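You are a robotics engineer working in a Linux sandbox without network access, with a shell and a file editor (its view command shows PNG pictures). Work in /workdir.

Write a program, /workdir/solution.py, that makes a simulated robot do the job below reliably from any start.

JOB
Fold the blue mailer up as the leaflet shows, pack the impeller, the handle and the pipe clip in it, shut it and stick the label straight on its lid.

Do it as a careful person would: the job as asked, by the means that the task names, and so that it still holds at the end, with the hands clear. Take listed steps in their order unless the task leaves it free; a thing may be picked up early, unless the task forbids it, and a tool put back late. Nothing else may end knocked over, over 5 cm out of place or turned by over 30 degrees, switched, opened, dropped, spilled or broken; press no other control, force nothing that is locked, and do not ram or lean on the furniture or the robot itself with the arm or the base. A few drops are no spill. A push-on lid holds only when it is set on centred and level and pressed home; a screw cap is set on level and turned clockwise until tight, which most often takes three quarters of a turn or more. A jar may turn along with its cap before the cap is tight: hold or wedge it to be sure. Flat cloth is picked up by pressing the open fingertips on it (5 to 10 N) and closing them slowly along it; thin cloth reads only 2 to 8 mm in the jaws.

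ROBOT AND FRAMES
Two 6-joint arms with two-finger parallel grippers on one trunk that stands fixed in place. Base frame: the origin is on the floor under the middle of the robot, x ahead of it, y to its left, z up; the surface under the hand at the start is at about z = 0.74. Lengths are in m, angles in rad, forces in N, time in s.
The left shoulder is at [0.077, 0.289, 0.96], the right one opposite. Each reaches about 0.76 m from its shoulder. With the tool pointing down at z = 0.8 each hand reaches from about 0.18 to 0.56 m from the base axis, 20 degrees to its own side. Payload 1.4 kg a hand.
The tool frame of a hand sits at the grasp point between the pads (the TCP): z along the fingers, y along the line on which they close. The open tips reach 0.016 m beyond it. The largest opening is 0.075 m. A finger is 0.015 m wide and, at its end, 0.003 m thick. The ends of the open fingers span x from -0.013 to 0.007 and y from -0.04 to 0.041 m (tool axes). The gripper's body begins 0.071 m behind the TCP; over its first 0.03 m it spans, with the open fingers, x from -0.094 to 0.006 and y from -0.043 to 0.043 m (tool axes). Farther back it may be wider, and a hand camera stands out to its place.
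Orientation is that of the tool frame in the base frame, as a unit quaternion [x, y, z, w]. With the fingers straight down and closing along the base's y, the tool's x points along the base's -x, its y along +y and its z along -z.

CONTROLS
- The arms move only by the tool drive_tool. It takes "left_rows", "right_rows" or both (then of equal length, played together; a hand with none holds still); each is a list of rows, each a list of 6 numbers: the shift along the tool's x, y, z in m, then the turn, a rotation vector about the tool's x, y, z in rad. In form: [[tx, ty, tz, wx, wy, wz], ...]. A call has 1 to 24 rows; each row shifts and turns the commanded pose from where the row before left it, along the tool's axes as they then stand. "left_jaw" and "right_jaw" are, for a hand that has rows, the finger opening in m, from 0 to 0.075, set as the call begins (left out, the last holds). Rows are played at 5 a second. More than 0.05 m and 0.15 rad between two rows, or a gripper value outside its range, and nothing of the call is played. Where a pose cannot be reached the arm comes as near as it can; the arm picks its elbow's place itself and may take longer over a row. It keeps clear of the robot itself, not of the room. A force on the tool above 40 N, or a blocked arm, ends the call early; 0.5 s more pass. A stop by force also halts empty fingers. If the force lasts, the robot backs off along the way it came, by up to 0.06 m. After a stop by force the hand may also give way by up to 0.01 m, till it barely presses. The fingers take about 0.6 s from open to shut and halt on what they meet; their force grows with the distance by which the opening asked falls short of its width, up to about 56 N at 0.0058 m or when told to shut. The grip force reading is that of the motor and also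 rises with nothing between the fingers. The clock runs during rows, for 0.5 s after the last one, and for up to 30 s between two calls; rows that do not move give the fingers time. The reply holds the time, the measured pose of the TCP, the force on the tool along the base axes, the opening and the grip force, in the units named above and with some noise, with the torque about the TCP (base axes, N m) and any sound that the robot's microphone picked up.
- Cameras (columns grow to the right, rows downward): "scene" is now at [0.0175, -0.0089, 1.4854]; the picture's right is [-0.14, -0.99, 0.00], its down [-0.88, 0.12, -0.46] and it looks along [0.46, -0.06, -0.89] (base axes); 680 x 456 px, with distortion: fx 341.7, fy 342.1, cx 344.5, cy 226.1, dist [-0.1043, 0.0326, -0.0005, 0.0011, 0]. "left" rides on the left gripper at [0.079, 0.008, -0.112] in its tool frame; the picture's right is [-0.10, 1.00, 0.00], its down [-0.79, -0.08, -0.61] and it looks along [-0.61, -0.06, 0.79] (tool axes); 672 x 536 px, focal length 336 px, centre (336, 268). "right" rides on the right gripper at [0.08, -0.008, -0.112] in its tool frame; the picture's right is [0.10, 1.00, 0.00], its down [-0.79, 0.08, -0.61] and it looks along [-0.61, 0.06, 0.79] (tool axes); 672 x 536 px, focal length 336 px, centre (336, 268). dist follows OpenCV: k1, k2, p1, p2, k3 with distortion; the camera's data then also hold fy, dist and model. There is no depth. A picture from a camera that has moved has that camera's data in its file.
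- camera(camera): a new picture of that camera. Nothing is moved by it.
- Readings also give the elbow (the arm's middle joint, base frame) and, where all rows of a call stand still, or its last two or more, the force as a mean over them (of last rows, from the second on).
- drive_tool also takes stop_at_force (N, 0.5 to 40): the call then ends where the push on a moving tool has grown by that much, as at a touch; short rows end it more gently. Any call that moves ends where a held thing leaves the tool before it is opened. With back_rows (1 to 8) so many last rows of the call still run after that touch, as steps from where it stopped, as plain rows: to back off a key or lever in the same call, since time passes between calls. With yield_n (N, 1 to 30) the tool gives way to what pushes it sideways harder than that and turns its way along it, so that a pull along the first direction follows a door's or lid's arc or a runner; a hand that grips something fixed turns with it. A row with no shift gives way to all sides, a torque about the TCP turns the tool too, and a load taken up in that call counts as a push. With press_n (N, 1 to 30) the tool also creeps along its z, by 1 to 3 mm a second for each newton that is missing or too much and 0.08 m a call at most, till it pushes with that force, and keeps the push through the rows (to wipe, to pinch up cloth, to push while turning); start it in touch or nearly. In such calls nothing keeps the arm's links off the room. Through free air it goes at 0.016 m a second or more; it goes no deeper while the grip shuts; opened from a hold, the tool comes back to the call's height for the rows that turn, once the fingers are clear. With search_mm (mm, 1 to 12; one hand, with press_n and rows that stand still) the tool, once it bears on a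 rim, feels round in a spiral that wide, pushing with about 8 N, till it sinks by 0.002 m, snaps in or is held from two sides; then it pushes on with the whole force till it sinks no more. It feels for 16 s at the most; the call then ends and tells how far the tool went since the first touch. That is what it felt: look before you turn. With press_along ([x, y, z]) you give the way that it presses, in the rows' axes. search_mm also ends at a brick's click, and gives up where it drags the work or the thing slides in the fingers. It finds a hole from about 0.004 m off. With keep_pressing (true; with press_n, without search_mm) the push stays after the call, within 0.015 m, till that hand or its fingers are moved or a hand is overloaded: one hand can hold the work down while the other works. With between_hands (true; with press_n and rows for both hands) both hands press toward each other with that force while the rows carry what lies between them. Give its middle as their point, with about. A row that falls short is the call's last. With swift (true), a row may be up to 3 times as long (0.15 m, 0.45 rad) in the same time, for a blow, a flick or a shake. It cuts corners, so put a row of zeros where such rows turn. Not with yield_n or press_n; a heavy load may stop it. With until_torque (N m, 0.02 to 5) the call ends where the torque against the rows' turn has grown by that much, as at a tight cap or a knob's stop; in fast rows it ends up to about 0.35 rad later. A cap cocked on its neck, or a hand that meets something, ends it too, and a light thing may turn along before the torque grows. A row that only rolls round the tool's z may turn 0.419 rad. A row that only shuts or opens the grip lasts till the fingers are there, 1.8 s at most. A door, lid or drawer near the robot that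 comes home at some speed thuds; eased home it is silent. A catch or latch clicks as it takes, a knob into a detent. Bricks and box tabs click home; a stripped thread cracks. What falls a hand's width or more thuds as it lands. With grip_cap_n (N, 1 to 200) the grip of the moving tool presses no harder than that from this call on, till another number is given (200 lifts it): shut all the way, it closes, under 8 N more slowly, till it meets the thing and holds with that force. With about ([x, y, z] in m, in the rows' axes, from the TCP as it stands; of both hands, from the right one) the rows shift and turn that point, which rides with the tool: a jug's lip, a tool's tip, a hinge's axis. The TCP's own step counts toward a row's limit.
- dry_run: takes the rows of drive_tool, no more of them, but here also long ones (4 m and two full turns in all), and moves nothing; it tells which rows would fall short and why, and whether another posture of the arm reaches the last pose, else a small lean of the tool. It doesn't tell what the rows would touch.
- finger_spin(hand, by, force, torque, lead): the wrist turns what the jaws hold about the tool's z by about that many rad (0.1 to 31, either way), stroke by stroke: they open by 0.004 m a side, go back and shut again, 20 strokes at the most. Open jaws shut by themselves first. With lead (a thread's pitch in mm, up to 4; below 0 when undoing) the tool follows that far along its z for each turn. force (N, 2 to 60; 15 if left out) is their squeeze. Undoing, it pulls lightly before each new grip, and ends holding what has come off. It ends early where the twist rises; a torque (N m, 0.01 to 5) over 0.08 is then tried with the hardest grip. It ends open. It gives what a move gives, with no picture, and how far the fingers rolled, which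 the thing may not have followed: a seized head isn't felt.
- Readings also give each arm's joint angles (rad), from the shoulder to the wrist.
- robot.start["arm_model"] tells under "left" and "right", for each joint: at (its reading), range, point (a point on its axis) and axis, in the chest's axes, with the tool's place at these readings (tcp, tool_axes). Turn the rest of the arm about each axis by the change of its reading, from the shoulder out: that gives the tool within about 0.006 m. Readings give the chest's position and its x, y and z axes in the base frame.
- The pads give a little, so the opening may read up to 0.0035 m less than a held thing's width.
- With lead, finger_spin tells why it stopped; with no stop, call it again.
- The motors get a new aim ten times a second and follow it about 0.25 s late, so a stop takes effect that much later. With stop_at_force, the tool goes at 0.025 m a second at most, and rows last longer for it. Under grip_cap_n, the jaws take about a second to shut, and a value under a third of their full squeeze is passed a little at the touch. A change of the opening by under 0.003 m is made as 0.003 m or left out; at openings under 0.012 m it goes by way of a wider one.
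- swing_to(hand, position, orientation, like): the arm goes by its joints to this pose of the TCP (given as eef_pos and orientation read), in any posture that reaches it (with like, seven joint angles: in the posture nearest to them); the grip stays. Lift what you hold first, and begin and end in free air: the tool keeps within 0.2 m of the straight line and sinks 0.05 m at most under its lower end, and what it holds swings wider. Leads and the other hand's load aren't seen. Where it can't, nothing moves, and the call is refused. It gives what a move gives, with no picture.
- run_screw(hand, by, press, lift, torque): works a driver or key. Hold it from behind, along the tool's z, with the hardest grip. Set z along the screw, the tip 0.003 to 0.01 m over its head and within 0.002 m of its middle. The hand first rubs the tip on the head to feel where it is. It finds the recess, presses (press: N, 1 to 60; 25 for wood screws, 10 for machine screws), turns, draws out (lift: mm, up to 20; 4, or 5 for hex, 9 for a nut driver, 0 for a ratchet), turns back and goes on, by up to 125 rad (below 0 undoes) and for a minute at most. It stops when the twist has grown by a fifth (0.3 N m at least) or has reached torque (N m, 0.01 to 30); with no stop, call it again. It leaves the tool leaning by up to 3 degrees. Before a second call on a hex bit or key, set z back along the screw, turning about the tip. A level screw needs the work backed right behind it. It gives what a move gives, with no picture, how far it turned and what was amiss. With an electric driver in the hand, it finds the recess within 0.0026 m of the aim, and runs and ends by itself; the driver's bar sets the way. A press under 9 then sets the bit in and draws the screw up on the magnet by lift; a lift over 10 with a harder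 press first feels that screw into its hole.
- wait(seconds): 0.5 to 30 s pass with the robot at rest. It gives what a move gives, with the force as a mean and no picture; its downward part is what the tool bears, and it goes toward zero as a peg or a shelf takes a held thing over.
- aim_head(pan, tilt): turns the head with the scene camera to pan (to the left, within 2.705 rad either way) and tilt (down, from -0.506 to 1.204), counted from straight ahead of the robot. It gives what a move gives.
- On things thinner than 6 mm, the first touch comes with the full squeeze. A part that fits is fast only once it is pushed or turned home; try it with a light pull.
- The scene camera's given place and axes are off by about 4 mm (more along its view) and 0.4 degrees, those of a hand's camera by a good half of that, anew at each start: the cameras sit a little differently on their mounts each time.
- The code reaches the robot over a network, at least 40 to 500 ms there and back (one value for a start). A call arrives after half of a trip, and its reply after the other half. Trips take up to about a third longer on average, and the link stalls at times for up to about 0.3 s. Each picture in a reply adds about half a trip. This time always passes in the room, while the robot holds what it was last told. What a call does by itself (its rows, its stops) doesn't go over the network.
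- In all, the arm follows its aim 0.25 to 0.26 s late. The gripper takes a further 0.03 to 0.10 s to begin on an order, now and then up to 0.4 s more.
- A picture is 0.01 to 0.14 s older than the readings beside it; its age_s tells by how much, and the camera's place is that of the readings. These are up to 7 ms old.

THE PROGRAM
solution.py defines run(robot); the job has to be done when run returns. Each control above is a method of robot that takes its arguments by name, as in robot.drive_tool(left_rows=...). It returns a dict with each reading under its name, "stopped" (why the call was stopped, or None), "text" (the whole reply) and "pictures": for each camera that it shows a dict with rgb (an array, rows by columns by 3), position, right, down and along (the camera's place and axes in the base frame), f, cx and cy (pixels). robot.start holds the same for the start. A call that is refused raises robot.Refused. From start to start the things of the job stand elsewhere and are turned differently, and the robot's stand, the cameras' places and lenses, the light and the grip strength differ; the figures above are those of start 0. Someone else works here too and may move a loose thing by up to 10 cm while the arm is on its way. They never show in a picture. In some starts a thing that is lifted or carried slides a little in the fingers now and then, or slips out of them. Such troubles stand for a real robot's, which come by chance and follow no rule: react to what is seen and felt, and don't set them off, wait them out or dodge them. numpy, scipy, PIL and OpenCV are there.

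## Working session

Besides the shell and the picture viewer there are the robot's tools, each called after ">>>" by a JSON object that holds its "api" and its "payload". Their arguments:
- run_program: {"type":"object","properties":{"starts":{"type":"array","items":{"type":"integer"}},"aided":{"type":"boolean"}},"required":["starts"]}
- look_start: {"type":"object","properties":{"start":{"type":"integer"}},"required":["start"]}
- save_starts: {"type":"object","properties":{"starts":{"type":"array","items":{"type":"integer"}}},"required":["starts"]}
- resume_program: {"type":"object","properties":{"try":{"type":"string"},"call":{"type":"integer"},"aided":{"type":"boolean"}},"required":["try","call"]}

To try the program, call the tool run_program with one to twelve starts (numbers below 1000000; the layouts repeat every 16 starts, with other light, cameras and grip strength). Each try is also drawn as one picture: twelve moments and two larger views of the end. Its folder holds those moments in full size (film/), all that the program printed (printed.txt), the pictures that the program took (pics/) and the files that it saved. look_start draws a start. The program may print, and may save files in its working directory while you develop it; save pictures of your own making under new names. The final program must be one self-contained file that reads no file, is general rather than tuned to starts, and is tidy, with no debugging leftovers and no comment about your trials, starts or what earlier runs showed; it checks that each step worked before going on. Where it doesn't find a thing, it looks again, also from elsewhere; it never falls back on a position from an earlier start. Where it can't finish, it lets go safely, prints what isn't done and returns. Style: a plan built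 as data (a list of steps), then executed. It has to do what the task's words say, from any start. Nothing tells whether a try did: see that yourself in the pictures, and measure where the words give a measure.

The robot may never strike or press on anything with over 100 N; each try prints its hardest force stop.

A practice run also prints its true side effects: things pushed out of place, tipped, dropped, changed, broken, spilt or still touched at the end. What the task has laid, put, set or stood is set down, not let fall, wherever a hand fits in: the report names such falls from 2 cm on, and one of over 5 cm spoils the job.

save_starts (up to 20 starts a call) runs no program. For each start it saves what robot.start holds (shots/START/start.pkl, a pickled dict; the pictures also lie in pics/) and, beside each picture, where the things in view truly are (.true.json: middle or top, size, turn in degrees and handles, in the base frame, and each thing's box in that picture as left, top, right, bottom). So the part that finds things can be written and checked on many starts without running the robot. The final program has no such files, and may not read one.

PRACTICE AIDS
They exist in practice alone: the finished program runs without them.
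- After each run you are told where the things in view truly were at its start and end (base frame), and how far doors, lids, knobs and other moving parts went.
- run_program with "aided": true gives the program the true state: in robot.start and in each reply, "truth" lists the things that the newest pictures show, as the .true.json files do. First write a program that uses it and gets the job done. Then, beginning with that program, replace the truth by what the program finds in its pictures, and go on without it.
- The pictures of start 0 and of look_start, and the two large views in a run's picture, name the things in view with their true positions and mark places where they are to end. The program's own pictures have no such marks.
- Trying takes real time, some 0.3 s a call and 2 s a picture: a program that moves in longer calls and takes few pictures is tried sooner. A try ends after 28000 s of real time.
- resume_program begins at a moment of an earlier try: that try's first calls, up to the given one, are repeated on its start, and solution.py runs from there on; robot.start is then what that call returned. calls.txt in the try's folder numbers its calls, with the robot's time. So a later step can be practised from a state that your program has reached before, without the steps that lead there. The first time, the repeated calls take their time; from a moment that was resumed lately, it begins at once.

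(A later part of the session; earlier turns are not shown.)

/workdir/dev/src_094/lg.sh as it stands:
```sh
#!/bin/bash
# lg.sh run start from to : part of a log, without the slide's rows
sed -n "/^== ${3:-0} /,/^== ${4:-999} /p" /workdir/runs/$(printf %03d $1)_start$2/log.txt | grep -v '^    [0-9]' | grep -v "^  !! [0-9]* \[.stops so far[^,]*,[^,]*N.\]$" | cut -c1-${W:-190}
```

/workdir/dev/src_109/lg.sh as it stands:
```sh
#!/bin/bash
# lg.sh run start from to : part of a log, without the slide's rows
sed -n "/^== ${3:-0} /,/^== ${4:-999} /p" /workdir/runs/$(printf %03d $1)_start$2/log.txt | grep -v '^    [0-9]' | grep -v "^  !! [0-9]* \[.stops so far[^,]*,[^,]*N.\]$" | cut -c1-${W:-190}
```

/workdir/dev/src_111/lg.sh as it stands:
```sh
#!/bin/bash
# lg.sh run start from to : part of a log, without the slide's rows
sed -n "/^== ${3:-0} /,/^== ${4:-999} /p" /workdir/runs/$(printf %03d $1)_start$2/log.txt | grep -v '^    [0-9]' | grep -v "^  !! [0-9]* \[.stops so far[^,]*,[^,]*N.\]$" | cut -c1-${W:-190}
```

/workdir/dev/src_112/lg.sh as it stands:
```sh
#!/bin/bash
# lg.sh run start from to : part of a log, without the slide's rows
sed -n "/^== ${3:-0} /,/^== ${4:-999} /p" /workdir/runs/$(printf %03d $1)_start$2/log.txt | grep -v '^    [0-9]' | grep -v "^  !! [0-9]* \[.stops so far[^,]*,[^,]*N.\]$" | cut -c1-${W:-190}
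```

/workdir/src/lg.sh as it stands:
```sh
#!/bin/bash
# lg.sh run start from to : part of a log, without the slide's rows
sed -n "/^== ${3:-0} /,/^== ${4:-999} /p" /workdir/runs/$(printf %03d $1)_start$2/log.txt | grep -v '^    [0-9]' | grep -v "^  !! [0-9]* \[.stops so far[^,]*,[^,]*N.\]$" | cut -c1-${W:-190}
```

>>> {"api": "run_program", "payload": {"starts": [229,232,233,0,217,218,221,235,236,241,242,244], "aided": true}}

```text
start 229: the program ran to its end; ended at 1571 s after 833 calls; force stops 0; side effects: none; picture: runs/120_start229/film.png
truly, at the start (base frame, m): blue mailer middle [0.327, -0.083, 0.741], turned -104.0 degrees; impeller middle [0.507, 0.085, 0.748], turned 26.0 degrees; blue mailer inside top [0.331, -0.084, 0.743], turned -104.0 degrees; handle middle [0.43, 0.287, 0.748], turned 113.0 degrees; pipe clip middle [0.514, 0.286, 0.748], turned 140.0 degrees; label middle [0.462, -0.372, 0.815], turned -58.0 degrees; blue mailer right outer wall middle [0.297, -0.202, 0.741], turned to -0.0 degrees (shut 90.0, open 0.0); blue mailer left inner wall middle [0.375, 0.107, 0.741], turned to 0.0 degrees (shut 90.0, open 0.0); blue mailer left wall top middle [0.366, 0.072, 0.741], turned to 0.0 degrees (shut 90.0, open 0.0); blue mailer left front ear middle [0.267, 0.045, 0.741], turned to -0.0 degrees (shut 90.0, open 0.0); blue mailer front wall middle [0.239, -0.061, 0.741], turned to 0.0 degrees (shut 90.0, open 0.0); blue mailer right front ear middle [0.213, -0.168, 0.741], turned to -0.0 degrees (shut 90.0, open 0.0); blue mailer right wall top middle [0.288, -0.238, 0.741], turned to 0.0 degrees (shut 90.0, open 0.0); blue mailer right back ear middle [0.386, -0.212, 0.741], turned to 0.0 degrees (shut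 90.0, open 0.0); blue mailer back wall middle [0.415, -0.105, 0.741], turned to -0.0 degrees (shut 90.0, open 0.0); blue mailer left outer wall middle [0.357, 0.036, 0.741], turned to -0.0 degrees (shut 90.0, open 0.0)
truly, at the end (base frame, m): label middle [0.388, 0.005, 0.809], turned -60.0 degrees; label feeder middle [0.494, -0.352, 0.777], turned -58.0 degrees; blue mailer left wall top middle [0.341, 0.092, 0.81], turned to 88.7 degrees (shut 90.0, open 0.0); blue mailer left outer wall middle [0.339, 0.095, 0.776], turned to 89.6 degrees (shut 90.0, open 0.0); blue mailer left lid wing middle [0.347, 0.084, 0.782], turned to 94.1 degrees (shut 90.0, open 0.0)
truly, parts that move: blue mailer right outer wall turns from 90 (shut) to 0 (open) degrees: -0 at the start, -0 to 90.4 on the way, 89.6 at the end; blue mailer left inner wall turns from 90 (shut) to 0 (open) degrees: 0 at the start, 0 to 110.1 on the way, 90.7 at the end; blue mailer left wall top turns from 90 (shut) to 0 (open) degrees: 0 at the start, -0.1 to 93.5 on the way, 88.7 at the end; blue mailer left front ear turns from 90 (shut) to 0 (open) degrees: -0 at the start, -0 to 144.1 on the way, 89.5 at the end; blue mailer front wall turns from 90 (shut) to 0 (open) degrees: 0 at the start, 0 to 98.8 on the way, 89.4 at the end; blue mailer right front ear turns from 90 (shut) to 0 (open) degrees: -0 at the start, -0 to 147.7 on the way, 89.5 at the end; blue mailer right wall top turns from 90 (shut) to 0 (open) degrees: 0 at the start, -0.1 to 99.6 on the way, 90.4 at the end; blue mailer right back ear turns from 90 (shut) to 0 (open) degrees: 0 at the start, -17.2 to 154.7 on the way, 89.8 at the end
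END 56 833

start 232: the program ran to its end; ended at 1725 s after 854 calls; force stops 0; side effects: none; picture: runs/120_start232/film.png
truly, at the start (base frame, m): blue mailer middle [0.389, -0.215, 0.741], turned -65.0 degrees; impeller middle [0.295, 0.108, 0.748], turned 57.0 degrees; blue mailer inside top [0.392, -0.213, 0.743], turned -65.0 degrees; handle middle [0.472, 0.091, 0.748], turned -36.0 degrees; pipe clip middle [0.343, 0.243, 0.748], turned -4.0 degrees; label middle [0.329, -0.518, 0.815], turned -65.0 degrees; blue mailer left inner wall middle [0.306, -0.036, 0.741], turned to 0.0 degrees (shut 90.0, open 0.0); blue mailer left wall top middle [0.322, -0.069, 0.741], turned to 0.0 degrees (shut 90.0, open 0.0); blue mailer left outer wall middle [0.337, -0.103, 0.741], turned to -0.0 degrees (shut 90.0, open 0.0); blue mailer left front ear middle [0.262, -0.152, 0.741], turned to -0.0 degrees (shut 90.0, open 0.0); blue mailer front wall middle [0.307, -0.252, 0.741], turned to 0.0 degrees (shut 90.0, open 0.0); blue mailer left back ear middle [0.424, -0.077, 0.741], turned to 0.0 degrees (shut 90.0, open 0.0); blue mailer right front ear middle [0.353, -0.352, 0.741], turned to -0.0 degrees (shut 90.0, open 0.0); blue mailer left lid wing middle [0.509, -0.047, 0.741], turned to 0.0 degrees (shut 90.0, open 0.0); blue mailer back wall middle [0.471, -0.177, 0.741], turned to -0.0 degrees (shut 90.0, open 0.0); blue mailer right outer wall middle [0.44, -0.326, 0.741], turned to -0.0 degrees (shut 90.0, open 0.0)
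truly, at the end (base frame, m): label middle [0.385, 0.027, 0.81], turned -59.0 degrees; label feeder middle [0.363, -0.502, 0.777], turned -65.0 degrees; blue mailer left wall top middle [0.331, 0.116, 0.809], turned to 92.9 degrees (shut 90.0, open 0.0); blue mailer left outer wall middle [0.329, 0.118, 0.776], turned to 89.6 degrees (shut 90.0, open 0.0); blue mailer left lid wing middle [0.337, 0.108, 0.783], turned to 93.0 degrees (shut 90.0, open 0.0)
truly, parts that move: blue mailer left inner wall turns from 90 (shut) to 0 (open) degrees: 0 at the start, 0 to 110.4 on the way, 86.5 at the end; blue mailer left wall top turns from 90 (shut) to 0 (open) degrees: 0 at the start, -0.1 to 99.6 on the way, 92.9 at the end; blue mailer left outer wall turns from 90 (shut) to 0 (open) degrees: -0 at the start, -0.4 to 90.4 on the way, 89.6 at the end; blue mailer left front ear turns from 90 (shut) to 0 (open) degrees: -0 at the start, -0 to 138.9 on the way, 89.5 at the end; blue mailer front wall turns from 90 (shut) to 0 (open) degrees: 0 at the start, 0 to 97.9 on the way, 89.4 at the end; blue mailer left back ear turns from 90 (shut) to 0 (open) degrees: 0 at the start, -28.7 to 151.6 on the way, 89.7 at the end; blue mailer right front ear turns from 90 (shut) to 0 (open) degrees: -0 at the start, -0 to 149.2 on the way, 89.5 at the end; blue mailer left lid wing turns from 90 (shut) to 0 (open) degrees: 0 at the start, 0 to 157.2 on the way, 93 at the end
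EXC 55 @765 the mailer has been moved ['lay_label', 'lay_label', 'watch']
END 56 854

start 233: the program ran to its end; ended at 1603 s after 806 calls; force stops 0; side effects: none; picture: runs/120_start233/film.png
truly, at the start (base frame, m): blue mailer middle [0.331, 0.04, 0.741], turned -94.0 degrees; impeller middle [0.332, 0.407, 0.748], turned 144.0 degrees; blue mailer inside top [0.335, 0.039, 0.743], turned -94.0 degrees; handle middle [0.434, 0.305, 0.748], turned 166.0 degrees; pipe clip middle [0.331, 0.327, 0.748], turned -89.0 degrees; label middle [0.4, -0.236, 0.815], turned -110.0 degrees; blue mailer front wall middle [0.241, 0.046, 0.741], turned to 0.0 degrees (shut 90.0, open 0.0); blue mailer right front ear middle [0.234, -0.064, 0.741], turned to -0.0 degrees (shut 90.0, open 0.0); blue mailer right outer wall middle [0.322, -0.083, 0.741], turned to -0.0 degrees (shut 90.0, open 0.0); blue mailer right wall top middle [0.319, -0.12, 0.741], turned to 0.0 degrees (shut 90.0, open 0.0); blue mailer left inner wall middle [0.345, 0.236, 0.741], turned to 0.0 degrees (shut 90.0, open 0.0); blue mailer left front ear middle [0.25, 0.156, 0.741], turned to -0.0 degrees (shut 90.0, open 0.0); blue mailer back wall middle [0.421, 0.033, 0.741], turned to -0.0 degrees (shut 90.0, open 0.0); blue mailer left wall top middle [0.343, 0.199, 0.741], turned to 0.0 degrees (shut 90.0, open 0.0); blue mailer right back ear middle [0.412, -0.077, 0.741], turned to 0.0 degrees (shut 90.0, open 0.0); blue mailer right inner wall middle [0.317, -0.156, 0.741], turned to 0.0 degrees (shut 90.0, open 0.0)
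truly, at the end (base frame, m): blue mailer middle [0.375, 0.108, 0.741], turned -60.0 degrees; label middle [0.387, 0.091, 0.81], turned -61.0 degrees; blue mailer left wall top middle [0.333, 0.182, 0.809], turned to 92.0 degrees (shut 90.0, open 0.0); blue mailer left outer wall middle [0.331, 0.185, 0.776], turned to 89.6 degrees (shut 90.0, open 0.0); blue mailer left inner wall middle [0.335, 0.178, 0.776], turned to 87.4 degrees (shut 90.0, open 0.0); label feeder middle [0.436, -0.249, 0.777], turned -110.0 degrees; blue mailer lid middle [0.376, 0.108, 0.808], turned to 90.8 degrees (shut 90.0, open 0.0); blue mailer back wall middle [0.424, 0.136, 0.776], turned to 90.9 degrees (shut 90.0, open 0.0); blue mailer tuck flap middle [0.328, 0.081, 0.776], turned to 88.9 degrees (shut 90.0, open 0.0); blue mailer front wall middle [0.326, 0.08, 0.775], turned to 89.4 degrees (shut 90.0, open 0.0)
truly, parts that move: blue mailer front wall turns from 90 (shut) to 0 (open) degrees: 0 at the start, 0 to 98.3 on the way, 89.4 at the end; blue mailer right front ear turns from 90 (shut) to 0 (open) degrees: -0 at the start, -0 to 143.2 on the way, 89.5 at the end; blue mailer right outer wall turns from 90 (shut) to 0 (open) degrees: -0 at the start, -0.1 to 90.4 on the way, 89.6 at the end; blue mailer right wall top turns from 90 (shut) to 0 (open) degrees: 0 at the start, -0.1 to 99.6 on the way, 91.2 at the end; blue mailer left inner wall turns from 90 (shut) to 0 (open) degrees: 0 at the start, 0 to 110 on the way, 87.4 at the end; blue mailer left front ear turns from 90 (shut) to 0 (open) degrees: -0 at the start, -0 to 144.1 on the way, 89.5 at the end; blue mailer back wall turns from 90 (shut) to 0 (open) degrees: -0 at the start, -0 to 146.1 on the way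, 90.9 at the end; blue mailer left wall top turns from 90 (shut) to 0 (open) degrees: 0 at the start, -0.1 to 99 on the way, 92 at the end
END 56 806

start 0: the program ran to its end; ended at 1827 s after 796 calls; force stops 0; side effects: none; picture: runs/120_start0/film.png
truly, at the start (base frame, m): blue mailer middle [0.395, -0.12, 0.741], turned -68.0 degrees; impeller middle [0.401, 0.254, 0.748], turned -122.0 degrees; blue mailer inside top [0.399, -0.118, 0.743], turned -68.0 degrees; handle middle [0.273, 0.15, 0.748], turned -152.0 degrees; pipe clip middle [0.431, 0.106, 0.748], turned 1.0 degrees; label middle [0.517, -0.489, 0.815], turned -67.0 degrees; blue mailer left inner wall middle [0.321, 0.062, 0.741], turned to 0.0 degrees (shut 90.0, open 0.0); blue mailer right front ear middle [0.354, -0.256, 0.741], turned to -0.0 degrees (shut 90.0, open 0.0); blue mailer front wall middle [0.312, -0.154, 0.741], turned to 0.0 degrees (shut 90.0, open 0.0); blue mailer left wall top middle [0.335, 0.028, 0.741], turned to 0.0 degrees (shut 90.0, open 0.0); blue mailer right outer wall middle [0.441, -0.233, 0.741], turned to -0.0 degrees (shut 90.0, open 0.0); blue mailer left outer wall middle [0.349, -0.006, 0.741], turned to -0.0 degrees (shut 90.0, open 0.0); blue mailer right wall top middle [0.455, -0.268, 0.741], turned to 0.0 degrees (shut 90.0, open 0.0); blue mailer left back ear middle [0.436, 0.016, 0.741], turned to 0.0 degrees (shut 90.0, open 0.0); blue mailer right inner wall middle [0.469, -0.302, 0.741], turned to 0.0 degrees (shut 90.0, open 0.0); blue mailer left front ear middle [0.271, -0.052, 0.741], turned to -0.0 degrees (shut 90.0, open 0.0)
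truly, at the end (base frame, m): label middle [0.517, -0.49, 0.815], turned -67.0 degrees; label feeder middle [0.551, -0.474, 0.777], turned -67.0 degrees; blue mailer left wall top middle [0.34, 0.093, 0.809], turned to 92.0 degrees (shut 90.0, open 0.0); blue mailer left outer wall middle [0.338, 0.096, 0.776], turned to 89.6 degrees (shut 90.0, open 0.0); blue mailer left lid wing middle [0.345, 0.086, 0.782], turned to 90.8 degrees (shut 90.0, open 0.0)
truly, parts that move: blue mailer left inner wall turns from 90 (shut) to 0 (open) degrees: 0 at the start, 0 to 110.4 on the way, 87.3 at the end; blue mailer right front ear turns from 90 (shut) to 0 (open) degrees: -0 at the start, -0 to 143.8 on the way, 89.5 at the end; blue mailer front wall turns from 90 (shut) to 0 (open) degrees: 0 at the start, 0 to 98.3 on the way, 89.2 at the end; blue mailer left wall top turns from 90 (shut) to 0 (open) degrees: 0 at the start, -0.1 to 99 on the way, 92 at the end; blue mailer right outer wall turns from 90 (shut) to 0 (open) degrees: -0 at the start, -0 to 90.4 on the way, 89.6 at the end; blue mailer left outer wall turns from 90 (shut) to 0 (open) degrees: -0 at the start, -0.1 to 90.4 on the way, 89.6 at the end; blue mailer right wall top turns from 90 (shut) to 0 (open) degrees: 0 at the start, -0.1 to 99.7 on the way, 90.6 at the end; blue mailer left back ear turns from 90 (shut) to 0 (open) degrees: 0 at the start, -25.8 to 140.2 on the way, 89.5 at the end
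EXC 55 @751 test ['lay_label']
EXC 55 @759 test ['lay_label']
EXC 55 @767 test ['lay_label']
EXC 55 @775 test ['lay_label']
EXC 55 @783 test ['lay_label']
END 55 796

start 217: the program ran to its end; ended at 1696 s after 764 calls; force stops 0; side effects: none; picture: runs/120_start217/film.png
truly, at the start (base frame, m): blue mailer middle [0.331, 0.04, 0.741], turned -94.0 degrees; impeller middle [0.332, 0.407, 0.748], turned 144.0 degrees; blue mailer inside top [0.335, 0.039, 0.743], turned -94.0 degrees; handle middle [0.434, 0.305, 0.748], turned 166.0 degrees; pipe clip middle [0.331, 0.327, 0.748], turned -89.0 degrees; label middle [0.4, -0.236, 0.815], turned -110.0 degrees; blue mailer front wall middle [0.241, 0.046, 0.741], turned to 0.0 degrees (shut 90.0, open 0.0); blue mailer right front ear middle [0.234, -0.064, 0.741], turned to -0.0 degrees (shut 90.0, open 0.0); blue mailer right outer wall middle [0.322, -0.083, 0.741], turned to -0.0 degrees (shut 90.0, open 0.0); blue mailer left inner wall middle [0.345, 0.236, 0.741], turned to 0.0 degrees (shut 90.0, open 0.0); blue mailer right wall top middle [0.319, -0.12, 0.741], turned to 0.0 degrees (shut 90.0, open 0.0); blue mailer left wall top middle [0.343, 0.199, 0.741], turned to 0.0 degrees (shut 90.0, open 0.0); blue mailer left front ear middle [0.25, 0.156, 0.741], turned to -0.0 degrees (shut 90.0, open 0.0); blue mailer back wall middle [0.421, 0.033, 0.741], turned to -0.0 degrees (shut 90.0, open 0.0); blue mailer right inner wall middle [0.317, -0.156, 0.741], turned to 0.0 degrees (shut 90.0, open 0.0); blue mailer right back ear middle [0.412, -0.077, 0.741], turned to 0.0 degrees (shut 90.0, open 0.0)
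truly, at the end (base frame, m): label middle [0.385, 0.081, 0.809], turned -64.0 degrees; blue mailer left wall top middle [0.339, 0.175, 0.809], turned to 91.1 degrees (shut 90.0, open 0.0); label feeder middle [0.435, -0.249, 0.777], turned -110.0 degrees; blue mailer left outer wall middle [0.338, 0.178, 0.776], turned to 89.6 degrees (shut 90.0, open 0.0); blue mailer left inner wall middle [0.341, 0.172, 0.776], turned to 88.3 degrees (shut 90.0, open 0.0); blue mailer lid middle [0.378, 0.099, 0.808], turned to 91.0 degrees (shut 90.0, open 0.0); blue mailer back wall middle [0.427, 0.124, 0.776], turned to 90.9 degrees (shut 90.0, open 0.0); blue mailer tuck flap middle [0.329, 0.075, 0.775], turned to 88.7 degrees (shut 90.0, open 0.0)
truly, parts that move: blue mailer front wall turns from 90 (shut) to 0 (open) degrees: 0 at the start, 0 to 97.6 on the way, 89.4 at the end; blue mailer right front ear turns from 90 (shut) to 0 (open) degrees: -0 at the start, -0 to 145.8 on the way, 89.5 at the end; blue mailer right outer wall turns from 90 (shut) to 0 (open) degrees: -0 at the start, -0 to 90.4 on the way, 89.6 at the end; blue mailer left inner wall turns from 90 (shut) to 0 (open) degrees: 0 at the start, 0 to 110.7 on the way, 88.3 at the end; blue mailer right wall top turns from 90 (shut) to 0 (open) degrees: 0 at the start, 0 to 99.8 on the way, 90.3 at the end; blue mailer left wall top turns from 90 (shut) to 0 (open) degrees: 0 at the start, -0.1 to 94.3 on the way, 91.1 at the end; blue mailer left front ear turns from 90 (shut) to 0 (open) degrees: -0 at the start, -0 to 144.4 on the way, 89.5 at the end; blue mailer back wall turns from 90 (shut) to 0 (open) degrees: -0 at the start, -0 to 143.8 on the way, 90.9 at the end
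END 56 764

start 218: the program ran to its end; ended at 1940 s after 1021 calls; force stops 0; side effects: none; picture: runs/120_start218/film.png
truly, at the start (base frame, m): blue mailer middle [0.331, -0.155, 0.741], turned -114.0 degrees; impeller middle [0.284, 0.184, 0.748], turned 34.0 degrees; blue mailer inside top [0.335, -0.157, 0.743], turned -114.0 degrees; handle middle [0.396, 0.206, 0.748], turned 20.0 degrees; pipe clip middle [0.441, 0.113, 0.748], turned -170.0 degrees; label middle [0.483, -0.459, 0.815], turned -53.0 degrees; blue mailer back wall middle [0.414, -0.192, 0.741], turned to -0.0 degrees (shut 90.0, open 0.0); blue mailer right back ear middle [0.368, -0.292, 0.741], turned to 0.0 degrees (shut 90.0, open 0.0); blue mailer left front ear middle [0.294, -0.019, 0.741], turned to -0.0 degrees (shut 90.0, open 0.0); blue mailer right outer wall middle [0.282, -0.267, 0.741], turned to -0.0 degrees (shut 90.0, open 0.0); blue mailer lid middle [0.495, -0.228, 0.741], turned to -0.0 degrees (shut 90.0, open 0.0); blue mailer right lid wing middle [0.454, -0.321, 0.741], turned to 0.0 degrees (shut 90.0, open 0.0); blue mailer left inner wall middle [0.41, 0.025, 0.741], turned to 0.0 degrees (shut 90.0, open 0.0); blue mailer left wall top middle [0.396, -0.009, 0.741], turned to 0.0 degrees (shut 90.0, open 0.0); blue mailer right wall top middle [0.266, -0.301, 0.741], turned to 0.0 degrees (shut 90.0, open 0.0); blue mailer left back ear middle [0.457, -0.091, 0.741], turned to 0.0 degrees (shut 90.0, open 0.0)
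truly, at the end (base frame, m): label middle [0.388, 0.0, 0.809], turned -61.0 degrees; label feeder middle [0.513, -0.436, 0.777], turned -53.0 degrees; blue mailer left wall top middle [0.338, 0.09, 0.81], turned to 90.1 degrees (shut 90.0, open 0.0); blue mailer left outer wall middle [0.336, 0.093, 0.776], turned to 89.6 degrees (shut 90.0, open 0.0); blue mailer left lid wing middle [0.344, 0.083, 0.782], turned to 91.9 degrees (shut 90.0, open 0.0)
truly, parts that move: blue mailer back wall turns from 90 (shut) to 0 (open) degrees: -0 at the start, -0 to 145.1 on the way, 91 at the end; blue mailer right back ear turns from 90 (shut) to 0 (open) degrees: 0 at the start, -20.4 to 157.5 on the way, 90 at the end; blue mailer left front ear turns from 90 (shut) to 0 (open) degrees: -0 at the start, -0 to 150.2 on the way, 89.5 at the end; blue mailer right outer wall turns from 90 (shut) to 0 (open) degrees: -0 at the start, -0 to 90.4 on the way, 89.6 at the end; blue mailer lid turns from 90 (shut) to 0 (open) degrees: -0 at the start, -3.1 to 91.5 on the way, 91.4 at the end; blue mailer right lid wing turns from 90 (shut) to 0 (open) degrees: 0 at the start, 0 to 158.4 on the way, 93.8 at the end; blue mailer left inner wall turns from 90 (shut) to 0 (open) degrees: 0 at the start, 0 to 110.3 on the way, 89.3 at the end; blue mailer left wall top turns from 90 (shut) to 0 (open) degrees: 0 at the start, -0.1 to 98.8 on the way, 90.1 at the end
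EXC 15 @435 the left back ear springs back to 22 degrees ['fold_ear']
EXC 55 @919 the mailer has been moved ['lay_label', 'lay_label', 'watch']
END 56 1021

start 221: the program ran to its end; ended at 1784 s after 828 calls; force stops 0; side effects: none; picture: runs/120_start221/film.png
truly, at the start (base frame, m): blue mailer middle [0.436, -0.102, 0.741], turned -61.0 degrees; impeller middle [0.325, 0.299, 0.748], turned 6.0 degrees; blue mailer inside top [0.44, -0.1, 0.743], turned -61.0 degrees; handle middle [0.377, 0.19, 0.748], turned 14.0 degrees; pipe clip middle [0.589, 0.167, 0.748], turned -139.0 degrees; label middle [0.536, -0.405, 0.815], turned -83.0 degrees; blue mailer front wall middle [0.357, -0.145, 0.741], turned to 0.0 degrees (shut 90.0, open 0.0); blue mailer right front ear middle [0.412, -0.241, 0.741], turned to -0.0 degrees (shut 90.0, open 0.0); blue mailer left inner wall middle [0.341, 0.07, 0.741], turned to 0.0 degrees (shut 90.0, open 0.0); blue mailer left front ear middle [0.305, -0.049, 0.741], turned to -0.0 degrees (shut 90.0, open 0.0); blue mailer right outer wall middle [0.496, -0.209, 0.741], turned to -0.0 degrees (shut 90.0, open 0.0); blue mailer left wall top middle [0.358, 0.038, 0.741], turned to 0.0 degrees (shut 90.0, open 0.0); blue mailer right wall top middle [0.514, -0.241, 0.741], turned to 0.0 degrees (shut 90.0, open 0.0); blue mailer left outer wall middle [0.377, 0.005, 0.741], turned to -0.0 degrees (shut 90.0, open 0.0); blue mailer right inner wall middle [0.532, -0.273, 0.741], turned to 0.0 degrees (shut 90.0, open 0.0); blue mailer back wall middle [0.515, -0.058, 0.741], turned to -0.0 degrees (shut 90.0, open 0.0)
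truly, at the end (base frame, m): label middle [0.39, -0.005, 0.81], turned -64.0 degrees; label feeder middle [0.573, -0.4, 0.777], turned -83.0 degrees; blue mailer left wall top middle [0.343, 0.09, 0.809], turned to 91.7 degrees (shut 90.0, open 0.0); blue mailer left outer wall middle [0.341, 0.093, 0.776], turned to 89.6 degrees (shut 90.0, open 0.0); blue mailer left lid wing middle [0.347, 0.083, 0.783], turned to 91.5 degrees (shut 90.0, open 0.0)
truly, parts that move: blue mailer front wall turns from 90 (shut) to 0 (open) degrees: 0 at the start, 0 to 97 on the way, 89.4 at the end; blue mailer right front ear turns from 90 (shut) to 0 (open) degrees: -0 at the start, -0 to 143.2 on the way, 89.5 at the end; blue mailer left inner wall turns from 90 (shut) to 0 (open) degrees: 0 at the start, 0 to 110.7 on the way, 87.7 at the end; blue mailer left front ear turns from 90 (shut) to 0 (open) degrees: -0 at the start, -0 to 146.6 on the way, 89.5 at the end; blue mailer right outer wall turns from 90 (shut) to 0 (open) degrees: -0 at the start, -0 to 90.4 on the way, 89.6 at the end; blue mailer left wall top turns from 90 (shut) to 0 (open) degrees: 0 at the start, -0.1 to 97.7 on the way, 91.7 at the end; blue mailer right wall top turns from 90 (shut) to 0 (open) degrees: 0 at the start, -0.1 to 99.5 on the way, 89.1 at the end; blue mailer left outer wall turns from 90 (shut) to 0 (open) degrees: -0 at the start, -0 to 90.4 on the way, 89.6 at the end
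END 56 828

start 235: the program ran to its end; ended at 1758 s after 886 calls; force stops 0; side effects: none; picture: runs/120_start235/film.png
truly, at the start (base frame, m): blue mailer middle [0.256, 0.042, 0.741], turned -98.0 degrees; impeller middle [0.341, 0.363, 0.748], turned -130.0 degrees; blue mailer inside top [0.26, 0.042, 0.743], turned -98.0 degrees; handle middle [0.527, 0.298, 0.748], turned 97.0 degrees; pipe clip middle [0.423, 0.427, 0.748], turned 170.0 degrees; label middle [0.232, -0.3, 0.815], turned -119.0 degrees; label feeder middle [0.264, -0.319, 0.777], turned -119.0 degrees; blue mailer left inner wall middle [0.283, 0.237, 0.741], turned to 0.0 degrees (shut 90.0, open 0.0); blue mailer left wall top middle [0.278, 0.201, 0.741], turned to 0.0 degrees (shut 90.0, open 0.0); blue mailer right inner wall middle [0.228, -0.152, 0.741], turned to 0.0 degrees (shut 90.0, open 0.0); blue mailer left outer wall middle [0.273, 0.164, 0.741], turned to -0.0 degrees (shut 90.0, open 0.0); blue mailer left back ear middle [0.359, 0.139, 0.741], turned to 0.0 degrees (shut 90.0, open 0.0); blue mailer right wall top middle [0.234, -0.116, 0.741], turned to 0.0 degrees (shut 90.0, open 0.0); blue mailer left front ear middle [0.183, 0.164, 0.741], turned to -0.0 degrees (shut 90.0, open 0.0); blue mailer right back ear middle [0.329, -0.079, 0.741], turned to 0.0 degrees (shut 90.0, open 0.0); blue mailer right outer wall middle [0.239, -0.079, 0.741], turned to -0.0 degrees (shut 90.0, open 0.0)
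truly, at the end (base frame, m): label middle [0.394, 0.03, 0.81], turned -64.0 degrees; label feeder middle [0.264, -0.319, 0.777], turned -119.0 degrees; blue mailer left wall top middle [0.347, 0.123, 0.809], turned to 91.7 degrees (shut 90.0, open 0.0); blue mailer left outer wall middle [0.346, 0.126, 0.776], turned to 89.6 degrees (shut 90.0, open 0.0); blue mailer left lid wing middle [0.353, 0.116, 0.783], turned to 92.5 degrees (shut 90.0, open 0.0)
truly, parts that move: blue mailer left inner wall turns from 90 (shut) to 0 (open) degrees: 0 at the start, 0 to 110.4 on the way, 87.7 at the end; blue mailer left wall top turns from 90 (shut) to 0 (open) degrees: 0 at the start, -0.1 to 96 on the way, 91.7 at the end; blue mailer right inner wall turns from 90 (shut) to 0 (open) degrees: 0 at the start, -0.1 to 110.3 on the way, 88.9 at the end; blue mailer left outer wall turns from 90 (shut) to 0 (open) degrees: -0 at the start, -1.5 to 90.4 on the way, 89.6 at the end; blue mailer left back ear turns from 90 (shut) to 0 (open) degrees: 0 at the start, -13.7 to 144.7 on the way, 89.5 at the end; blue mailer right wall top turns from 90 (shut) to 0 (open) degrees: 0 at the start, -0.1 to 99.8 on the way, 90.5 at the end; blue mailer left front ear turns from 90 (shut) to 0 (open) degrees: -0 at the start, -0 to 145.4 on the way, 89.5 at the end; blue mailer right back ear turns from 90 (shut) to 0 (open) degrees: 0 at the start, -13.7 to 150 on the way, 90 at the end
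EXC 54 @744 a pose is out of reach ['take_label', 'move', 'trim']
EXC 54 @774 a pose is out of reach ['take_label', 'move', 'trim']
END 56 886

start 236: the program ran to its end; ended at 1858 s after 956 calls; force stops 1, the hardest at 40 N; side effects: none; picture: runs/120_start236/film.png
truly, at the start (base frame, m): blue mailer middle [0.272, 0.047, 0.741], turned -117.0 degrees; impeller middle [0.475, 0.272, 0.748], turned 91.0 degrees; blue mailer inside top [0.276, 0.045, 0.743], turned -117.0 degrees; handle middle [0.223, 0.278, 0.748], turned -165.0 degrees; pipe clip middle [0.334, 0.328, 0.748], turned -176.0 degrees; blue mailer right outer wall middle [0.217, -0.062, 0.741], turned to -0.0 degrees (shut 90.0, open 0.0); blue mailer back wall middle [0.353, 0.006, 0.741], turned to -0.0 degrees (shut 90.0, open 0.0); blue mailer right back ear middle [0.302, -0.091, 0.741], turned to 0.0 degrees (shut 90.0, open 0.0); blue mailer right wall top middle [0.2, -0.096, 0.741], turned to 0.0 degrees (shut 90.0, open 0.0); blue mailer front wall middle [0.192, 0.088, 0.741], turned to 0.0 degrees (shut 90.0, open 0.0); blue mailer left inner wall middle [0.361, 0.223, 0.741], turned to 0.0 degrees (shut 90.0, open 0.0); blue mailer left wall top middle [0.344, 0.19, 0.741], turned to 0.0 degrees (shut 90.0, open 0.0); blue mailer left front ear middle [0.242, 0.186, 0.741], turned to -0.0 degrees (shut 90.0, open 0.0); blue mailer right inner wall middle [0.184, -0.128, 0.741], turned to 0.0 degrees (shut 90.0, open 0.0); blue mailer left outer wall middle [0.328, 0.157, 0.741], turned to -0.0 degrees (shut 90.0, open 0.0); blue mailer lid middle [0.433, -0.034, 0.741], turned to -0.0 degrees (shut 90.0, open 0.0)
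truly, at the end (base frame, m): label middle [0.381, -0.012, 0.81], turned -65.0 degrees; label feeder middle [0.457, -0.379, 0.777], turned -98.0 degrees; blue mailer left wall top middle [0.337, 0.083, 0.81], turned to 90.4 degrees (shut 90.0, open 0.0); blue mailer left outer wall middle [0.335, 0.086, 0.776], turned to 89.6 degrees (shut 90.0, open 0.0); blue mailer left lid wing middle [0.342, 0.075, 0.783], turned to 92.4 degrees (shut 90.0, open 0.0)
truly, parts that move: blue mailer right outer wall turns from 90 (shut) to 0 (open) degrees: -0 at the start, -0 to 90.4 on the way, 89.6 at the end; blue mailer back wall turns from 90 (shut) to 0 (open) degrees: -0 at the start, -0 to 143.2 on the way, 90.9 at the end; blue mailer right back ear turns from 90 (shut) to 0 (open) degrees: 0 at the start, -14.7 to 156.9 on the way, 90 at the end; blue mailer right wall top turns from 90 (shut) to 0 (open) degrees: 0 at the start, -0.1 to 99.5 on the way, 88.3 at the end; blue mailer front wall turns from 90 (shut) to 0 (open) degrees: 0 at the start, 0 to 97.2 on the way, 89.4 at the end; blue mailer left inner wall turns from 90 (shut) to 0 (open) degrees: 0 at the start, 0 to 111 on the way, 89 at the end; blue mailer left wall top turns from 90 (shut) to 0 (open) degrees: 0 at the start, -0.1 to 94.3 on the way, 90.4 at the end; blue mailer left front ear turns from 90 (shut) to 0 (open) degrees: -0 at the start, -0 to 145.6 on the way, 89.5 at the end
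EXC 39 @507 the mailer has been moved ['pack', 'look', 'look']
EXC 39 @556 the move was cut short: stopped in row 6 (left hand): the held thing left the tool; the commanded pose is now  ['pack', 'shelve', 'move']
EXC 50 @767 the move was cut short: stopped in row 2 (right hand): the force on the tool passed its limit at 40 N (the rea ['let_wall_go', 'move', 'play']
END 56 956

start 241: the program ran to its end; ended at 1911 s after 850 calls; force stops 0; side effects: none; picture: runs/120_start241/film.png
truly, at the start (base frame, m): blue mailer middle [0.305, -0.021, 0.741], turned -112.0 degrees; impeller middle [0.258, 0.278, 0.748], turned -168.0 degrees; blue mailer inside top [0.309, -0.023, 0.743], turned -112.0 degrees; handle middle [0.361, 0.253, 0.748], turned 154.0 degrees; pipe clip middle [0.545, 0.149, 0.748], turned -111.0 degrees; label middle [0.518, -0.318, 0.815], turned -99.0 degrees; blue mailer left front ear middle [0.265, 0.115, 0.741], turned to -0.0 degrees (shut 90.0, open 0.0); blue mailer left outer wall middle [0.352, 0.092, 0.741], turned to -0.0 degrees (shut 90.0, open 0.0); blue mailer left wall top middle [0.366, 0.127, 0.741], turned to 0.0 degrees (shut 90.0, open 0.0); blue mailer right outer wall middle [0.259, -0.134, 0.741], turned to -0.0 degrees (shut 90.0, open 0.0); blue mailer back wall middle [0.389, -0.056, 0.741], turned to -0.0 degrees (shut 90.0, open 0.0); blue mailer right back ear middle [0.346, -0.157, 0.741], turned to 0.0 degrees (shut 90.0, open 0.0); blue mailer left inner wall middle [0.38, 0.161, 0.741], turned to 0.0 degrees (shut 90.0, open 0.0); blue mailer right wall top middle [0.245, -0.169, 0.741], turned to 0.0 degrees (shut 90.0, open 0.0); blue mailer front wall middle [0.222, 0.013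, 0.741], turned to 0.0 degrees (shut 90.0, open 0.0); blue mailer right front ear middle [0.181, -0.089, 0.741], turned to -0.0 degrees (shut 90.0, open 0.0)
truly, at the end (base frame, m): label middle [0.371, 0.003, 0.809], turned -63.0 degrees; label feeder middle [0.555, -0.323, 0.777], turned -99.0 degrees; blue mailer left wall top middle [0.323, 0.095, 0.809], turned to 92.8 degrees (shut 90.0, open 0.0); blue mailer left outer wall middle [0.322, 0.098, 0.776], turned to 89.6 degrees (shut 90.0, open 0.0); blue mailer left lid wing middle [0.329, 0.087, 0.782], turned to 93.3 degrees (shut 90.0, open 0.0)
truly, parts that move: blue mailer left front ear turns from 90 (shut) to 0 (open) degrees: -0 at the start, -0 to 143.4 on the way, 89.5 at the end; blue mailer left outer wall turns from 90 (shut) to 0 (open) degrees: -0 at the start, -1.3 to 90.4 on the way, 89.6 at the end; blue mailer left wall top turns from 90 (shut) to 0 (open) degrees: 0 at the start, -0.1 to 99.5 on the way, 92.8 at the end; blue mailer right outer wall turns from 90 (shut) to 0 (open) degrees: -0 at the start, -0 to 90.4 on the way, 89.6 at the end; blue mailer back wall turns from 90 (shut) to 0 (open) degrees: -0 at the start, -0 to 146.5 on the way, 90.9 at the end; blue mailer right back ear turns from 90 (shut) to 0 (open) degrees: 0 at the start, -24.3 to 157.3 on the way, 90 at the end; blue mailer left inner wall turns from 90 (shut) to 0 (open) degrees: 0 at the start, 0 to 106.3 on the way, 86.5 at the end; blue mailer right wall top turns from 90 (shut) to 0 (open) degrees: 0 at the start, -0.1 to 99.4 on the way, 89.7 at the end
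END 56 850

start 242: the program ran to its end; ended at 1639 s after 823 calls; force stops 0; side effects: none; picture: runs/120_start242/film.png
truly, at the start (base frame, m): blue mailer middle [0.491, -0.005, 0.741], turned -152.0 degrees; impeller middle [0.389, 0.212, 0.748], turned 159.0 degrees; blue mailer inside top [0.493, -0.008, 0.743], turned -152.0 degrees; handle middle [0.272, 0.103, 0.748], turned 155.0 degrees; pipe clip middle [0.468, 0.338, 0.748], turned -101.0 degrees; label middle [0.272, -0.371, 0.815], turned -97.0 degrees; blue mailer right front ear middle [0.352, 0.022, 0.741], turned to -0.0 degrees (shut 90.0, open 0.0); blue mailer front wall middle [0.449, 0.075, 0.741], turned to 0.0 degrees (shut 90.0, open 0.0); blue mailer right inner wall middle [0.318, -0.097, 0.741], turned to 0.0 degrees (shut 90.0, open 0.0); blue mailer right wall top middle [0.35, -0.08, 0.741], turned to 0.0 degrees (shut 90.0, open 0.0); blue mailer right outer wall middle [0.383, -0.062, 0.741], turned to -0.0 degrees (shut 90.0, open 0.0); blue mailer right back ear middle [0.436, -0.135, 0.741], turned to 0.0 degrees (shut 90.0, open 0.0); blue mailer left front ear middle [0.547, 0.126, 0.741], turned to -0.0 degrees (shut 90.0, open 0.0); blue mailer right lid wing middle [0.486, -0.211, 0.741], turned to 0.0 degrees (shut 90.0, open 0.0); label feeder middle [0.309, -0.376, 0.777], turned -97.0 degrees; blue mailer back wall middle [0.534, -0.085, 0.741], turned to -0.0 degrees (shut 90.0, open 0.0)
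truly, at the end (base frame, m): label middle [0.394, 0.006, 0.81], turned -59.0 degrees; label feeder middle [0.309, -0.376, 0.777], turned -98.0 degrees; blue mailer left wall top middle [0.341, 0.097, 0.809], turned to 92.5 degrees (shut 90.0, open 0.0); blue mailer left outer wall middle [0.339, 0.099, 0.776], turned to 89.6 degrees (shut 90.0, open 0.0); blue mailer left lid wing middle [0.346, 0.089, 0.783], turned to 92.2 degrees (shut 90.0, open 0.0)
truly, parts that move: blue mailer right front ear turns from 90 (shut) to 0 (open) degrees: -0 at the start, -0 to 144 on the way, 89.5 at the end; blue mailer front wall turns from 90 (shut) to 0 (open) degrees: 0 at the start, 0 to 98.6 on the way, 89.4 at the end; blue mailer right inner wall turns from 90 (shut) to 0 (open) degrees: 0 at the start, 0 to 106.8 on the way, 90.4 at the end; blue mailer right wall top turns from 90 (shut) to 0 (open) degrees: 0 at the start, -0.1 to 99.4 on the way, 89 at the end; blue mailer right outer wall turns from 90 (shut) to 0 (open) degrees: -0 at the start, -0 to 90.4 on the way, 89.6 at the end; blue mailer right back ear turns from 90 (shut) to 0 (open) degrees: 0 at the start, -26.3 to 158.7 on the way, 90 at the end; blue mailer left front ear turns from 90 (shut) to 0 (open) degrees: -0 at the start, -0 to 146.3 on the way, 89.5 at the end; blue mailer right lid wing turns from 90 (shut) to 0 (open) degrees: 0 at the start, 0 to 155.7 on the way, 92.2 at the end
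EXC 1 @18 the impeller isn't where it was ['clear_away', 'shelve', 'pick_up']
END 56 823

start 244: the program ran to its end; ended at 1924 s after 946 calls; force stops 0; side effects: none; picture: runs/120_start244/film.png
truly, at the start (base frame, m): blue mailer middle [0.387, -0.105, 0.741], turned -117.0 degrees; impeller middle [0.372, 0.144, 0.748], turned -23.0 degrees; blue mailer inside top [0.39, -0.107, 0.743], turned -117.0 degrees; handle middle [0.475, 0.181, 0.748], turned 29.0 degrees; pipe clip middle [0.334, 0.232, 0.748], turned 53.0 degrees; label middle [0.343, -0.389, 0.815], turned -93.0 degrees; blue mailer right front ear middle [0.257, -0.163, 0.741], turned to -0.0 degrees (shut 90.0, open 0.0); blue mailer right outer wall middle [0.331, -0.214, 0.741], turned to -0.0 degrees (shut 90.0, open 0.0); blue mailer front wall middle [0.306, -0.064, 0.741], turned to 0.0 degrees (shut 90.0, open 0.0); blue mailer right wall top middle [0.314, -0.248, 0.741], turned to 0.0 degrees (shut 90.0, open 0.0); blue mailer right inner wall middle [0.298, -0.281, 0.741], turned to 0.0 degrees (shut 90.0, open 0.0); blue mailer right back ear middle [0.416, -0.244, 0.741], turned to 0.0 degrees (shut 90.0, open 0.0); blue mailer back wall middle [0.468, -0.146, 0.741], turned to -0.0 degrees (shut 90.0, open 0.0); blue mailer left front ear middle [0.357, 0.033, 0.741], turned to -0.0 degrees (shut 90.0, open 0.0); blue mailer left outer wall middle [0.442, 0.004, 0.741], turned to -0.0 degrees (shut 90.0, open 0.0); label feeder middle [0.381, -0.391, 0.777], turned -93.0 degrees
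truly, at the end (base frame, m): label middle [0.387, 0.006, 0.809], turned -65.0 degrees; label feeder middle [0.381, -0.391, 0.777], turned -93.0 degrees; blue mailer left wall top middle [0.342, 0.1, 0.809], turned to 92.5 degrees (shut 90.0, open 0.0); blue mailer left outer wall middle [0.34, 0.103, 0.776], turned to 89.6 degrees (shut 90.0, open 0.0); blue mailer left lid wing middle [0.347, 0.093, 0.783], turned to 92.8 degrees (shut 90.0, open 0.0)
truly, parts that move: blue mailer right front ear turns from 90 (shut) to 0 (open) degrees: -0 at the start, -0 to 147.6 on the way, 89.5 at the end; blue mailer right outer wall turns from 90 (shut) to 0 (open) degrees: -0 at the start, -0 to 90.4 on the way, 89.6 at the end; blue mailer front wall turns from 90 (shut) to 0 (open) degrees: 0 at the start, 0 to 97.2 on the way, 89.4 at the end; blue mailer right wall top turns from 90 (shut) to 0 (open) degrees: 0 at the start, -0.1 to 99.7 on the way, 90.8 at the end; blue mailer right inner wall turns from 90 (shut) to 0 (open) degrees: 0 at the start, 0 to 106.9 on the way, 88.6 at the end; blue mailer right back ear turns from 90 (shut) to 0 (open) degrees: 0 at the start, -27.8 to 153.2 on the way, 90 at the end; blue mailer back wall turns from 90 (shut) to 0 (open) degrees: -0 at the start, -0 to 147.7 on the way, 90.9 at the end; blue mailer left front ear turns from 90 (shut) to 0 (open) degrees: -0 at the start, -0 to 144 on the way, 89.5 at the end
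END 56 946
```

```bash
cd /workdir/src; ./lg.sh 120 218 13 18 | head -70; echo; ./lg.sh 120 235 54 55 | head -60
```

```text
== 13 hold_front right @313 t=625
held #323 r:[-55.8 -24.2  38.1] F[-3 -2 10] j2.2/60 box(433,72,-2) e(-3,3,1) front=85
== 14 right_back left @323 t=637
  arc 92 now 91 b7 shift[-1.2  1.3 -4.3] #331 l:[ 67.5  57.4 210.2] F[-1  0 -4] j0.0/45 back=91
  measure back likely 86 -> 85.5+-1.1 true 85.5 #334 back=86
== 15 fold_ear left back @334 t=658
  ear at -7 was -9 true -5.9 #337 
  !! 352 ['the right forearm leant on something, up to 5 N']
  !! 353 ['the right forearm leant on something, up to 4 N']
  arc 59 now 37 b-9 shift[-25.  -20.3 -10.8] #354 l:[ 45.8 110.   32.7] F[9 7 0] j0.0/45 box(431,72,-1,t1) e(-3,4,0) back=103 lbe=17 lo=-2
  !! 355 ['the right forearm leant on something, up to 4 N']
  !! 356 ['the right forearm leant on something, up to 6 N']
  measure back likely 72 -> 84.5+-0.6 true 85.3 #360 box(429,74,0) e(-2,3,0) back=85 lbe=4
  measure left back ear likely 15 -> 5.0+-0.7 true 4.2 #361 
  ear at 5 was 5 true 4.2 #364 back=78 lo=-0
  arc 70 now 50 b-11 shift[-25.  -25.   -5.9] #380 l:[ 46.7 105.2  36.6] F[ 8  8 -1] j0.0/46 box(428,72,-1,t1) e(-5,5,1) back=102 front=87 lbe=22 lo=-3 lt=2
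  measure back likely 72 -> 85.2+-0.5 true 85.4 #386 box(427,72,-1) e(-3,2,1) back=85 lbe=8
  measure left back ear likely 23 -> 9.5+-0.6 true 8.4 #387 
  ear at 9 was 10 true 8.4 #390 box(427,72,-1) e(-5,4,1) back=78 lo=-0
  arc 71 now 49 b-12 shift[-25. -25.  -5.] #406 l:[ 47.5 105.   36.9] F[ 7  8 -2] j0.0/45 box(425,70,-1) e(-4,5,1) back=95 lbe=28
  measure back likely 72 -> 85.7+-0.5 true 85.5 #412 box(425,71,-1) e(-4,2,1) back=86 lbe=14
  measure left back ear likely 23 -> 14.3+-0.6 true 13.5 #413 
  ear at 14 was 14 true 13.5 #416 back=79
  arc 79 now 57 b-12 shift[-25.  -25.   -5.6] #428 l:[ 43.6 101.9  36.2] F[ 7  9 -1] j0.0/45 box(424,70,-1) e(-4,4,1) back=94 lbe=39
  measure back likely 72 -> 85.8+-0.4 true 85.5 #434 back=86 lbe=21
  measure left back ear likely 28 -> 21.6+-0.5 true 20.8 #435 
EXC 15 @435 the left back ear springs back to 22 degrees ['fold_ear']
Trouble in folding the left side wall: the left back ear springs back to 22 degrees.
stock front54/? back80/? lid-0/0.2 tuck1/0.6 lo-1/-0.0 lt1/0.9 li1/0.2 lfe-0/0.0 lbe21/20.8 lw9/9.5 ro-1/? rt0/? ri1/? rfe0/? rbe-6/? rw-1/? #455 box(439,65,4) e(-4,4,1) 
== 10 step_back @455 t=910
back #458 
== 11 move_on @458 t=913
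== 12 raise_front right @458 t=913
== 13 hold_front right @458 t=913
held #468 r:[-57.8 -24.6  38.2] F[-2 -1 11] j2.2/60 box(444,70,4) e(-2,4,0) back=79 front=83
== 14 right_back left @468 t=928
  arc 92 now 92 b-1 shift[2.  0.3 3.5] #475 l:[ 64.6  58.3 202.7] F[ 4  0 -1] j0.0/42 box(444,70,4) e(-2,4,0) back=90
  measure back likely 86 -> 86.3+-0.8 true 85.6 #478 box(444,70,4) e(-2,4,0) back=86
== 15 fold_ear left back @478 t=947
  ear at 26 was 21 true 20.8 #481 box(444,70,4) e(-2,4,0) 
  arc 149 now 151 b-1 shift[-3.5 -1.8 -3.2] #491 l:[35.  56.4 25.7] F[-2  2  4] j0.0/41 box(444,70,4) e(-2,4,0) back=70 lbe=148
  measure back likely 72 -> 70.8+-0.5 true 70.2 #496 box(444,70,4) e(-3,4,1) lbe=88
  measure left back ear likely 87 -> 88.8+-0.6 true 88.3 #497 
== 16 fold_ear left front @497 t=986
  ear at -0 was 0 true 0.0 #500 box(444,70,4) e(-4,6,0) 
  arc 148 now 152 b-2 shift[-0.8  1.3 -2.4] #511 l:[-38.5  56.6  38.5] F[-3  1  1] j0.0/41 box(446,69,2) e(-5,6,2) lfe=149
  measure left front ear likely 87 -> 90.1+-0.9 true 89.0 #516 box(446,69,3) e(-6,6,1) lfe=89
== 17 lift_wall left 137 18 @516 t=1025
rolled [16.7 -1.6 -0.8] li98 lo76 b42 ro10 ri2 #521 l:[-31.5 247.2  25.6] F[ 0 -1  2] j0.0/42 r:[-58.6 -50.4  73. ] F[2 2 3] j2.2/60 box(443,55,3,t16) e(-2,22,0) ro=3 rt=9
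under #522 l:[ -8.8 184.5  47.4] F[-3 -2  2] j0.0/41 
lifted #526 l:[ -2.  134.  108.6] F[ 2  3 -2] j0.0/41 r:[-55.4 -26.9  39.2] F[-2 -4 10] j2.2/60 box(443,64,3) e(-7,9,1) li=6 lo=64 lt=6 ro=1 rt=1
  measure left outer likely 30 -> 30.5+-0.3 true 30.6 #528 box(443,64,3) e(-5,6,1) li=1 lo=31
== 18 right_back left @529 t=1050

== 54 take_label @731 t=1472
back #734 box(386,47,27) e(-2,-1,-1) 
pinch -6.6 corner 1 rise 60 30 z [ 8.7 -5.   0. ] x [-5.  -8.7 -0. ] #735 
lookout True #735 
  label 1.00 [-4.7 -1.7  4. ] [-0.2  0.1 -1.4] #737 
  label 1.00 [-1.3  1.2 -0.6] [-0.2  0.2 -0.3] #740 
  !! 741 ["right hand out of reach, approached as far as the arm can: row 2 (row 2: the arm would meet the robot's body; short by 0.005 m and 0.0 rad)"]
  !! 743 ["right hand out of reach, approached as far as the arm can: row 1 (row 1: the arm would meet the robot's body; short by 0.022 m and 0.017 rad)"]
EXC 54 @744 a pose is out of reach ['take_label', 'move', 'trim']
Trouble in laying the label on the lid: a pose is out of reach.
stock front89/? back90/? lid93/? tuck85/? lo89/89.6 lt89/91.7 li89/87.7 lfe89/? lbe89/? lw92/92.5 ro90/? rt90/? ri90/? rfe89/? rbe89/? rw94/? #760 
== 54 take_label @760 t=1526
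back #763 
pinch -6.6 corner 1 rise 60 30 z [ 8.7 -5.   0. ] x [-5.  -8.7 -0. ] #764 
lookout True #764 
  label 1.00 [-5.2 -2.1  1.9] [-0.4  0.2 -1. ] #766 
  !! 767 ["right hand out of reach, approached as far as the arm can: row 11 (row 11: the arm would meet the robot's body; short by 0.003 m and 0.0 rad)"]
  label 1.00 [-1.1  1.9 -0.5] [-0.4  0.3 -0.1] #770 
  !! 771 ["right hand out of reach, approached as far as the arm can: row 2 (row 2: the arm would meet the robot's body; short by 0.004 m and 0.0 rad)"]
  !! 773 ["right hand out of reach, approached as far as the arm can: row 1 (row 1: the arm would meet the robot's body; short by 0.02 m and 0.017 rad)"]
EXC 54 @774 a pose is out of reach ['take_label', 'move', 'trim']
Trouble in laying the label on the lid: a pose is out of reach.
stock front89/? back90/? lid96/? tuck83/? lo89/89.6 lt89/91.7 li89/87.7 lfe89/? lbe89/? lw92/92.5 ro90/? rt90/? ri90/? rfe89/? rbe89/? rw94/? #790 
== 54 take_label @790 t=1580
back #793 
pinch -6.6 corner 1 rise 60 30 z [ 8.7 -5.   0. ] x [-5.  -8.7 -0. ] #794 
lookout True #794 
  label 1.00 [-5.4 -1.8  1.7] [-0.5  0.5 -1.1] #796 
  label 1.00 [-1.6  1.5 -1. ] [-0.3  0.1 -0.2] #798 
at [25.6 42.5  9.4] meant [25.  42.   9.1] #801 
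shut [27.2 41.6 10.4] L[-297. -243.   88.] yaw-56 t0 z[0.814, 0.842] f[0.264, -0.319, 0.777] #802 r:[-275.  -198.1   85.2] F[0 2 2] j0.0/54 
peel [ 2.1 -1.9  3.5] L[-299. -246.   93.] yaw-56 t0 z[0.814, 0.851] f[0.264, -0.319, 0.777] #803 r:[-277.9 -200.7   93.1] F[2 3 0] j0.0/54 
peel [ 2.1 -1.3  2.9] L[-301. -247.  101.] yaw-56 t31 z[0.814, 0.868] f[0.264, -0.319, 0.777] #804 r:[-282.3 -203.6  110.5] F[ 1  0 -2] j0.0/54 
peel [-0.5 -0.1  2. ] L[-310. -246.  112.] yaw-53 t44 z[0.815, 0.889] f[0.264, -0.319, 0.777] #805 r:[-289.5 -205.2  133.1] F[-2 -3  0] j0.0/54 
peel [0.6 1.9 0.7] L[-318. -236.  139.] yaw-62 t66 z[0.836, 0.921] f[0.264, -0.319, 0.777] #806 r:[-289.8 -205.8  164.9] F[-2 -2  0] j0.0/54 
  label 0.08 [-4.8 -1.  -1.1] [0.  0.1 0.3] #807 
== 55 lay_label @807 t=1609
```

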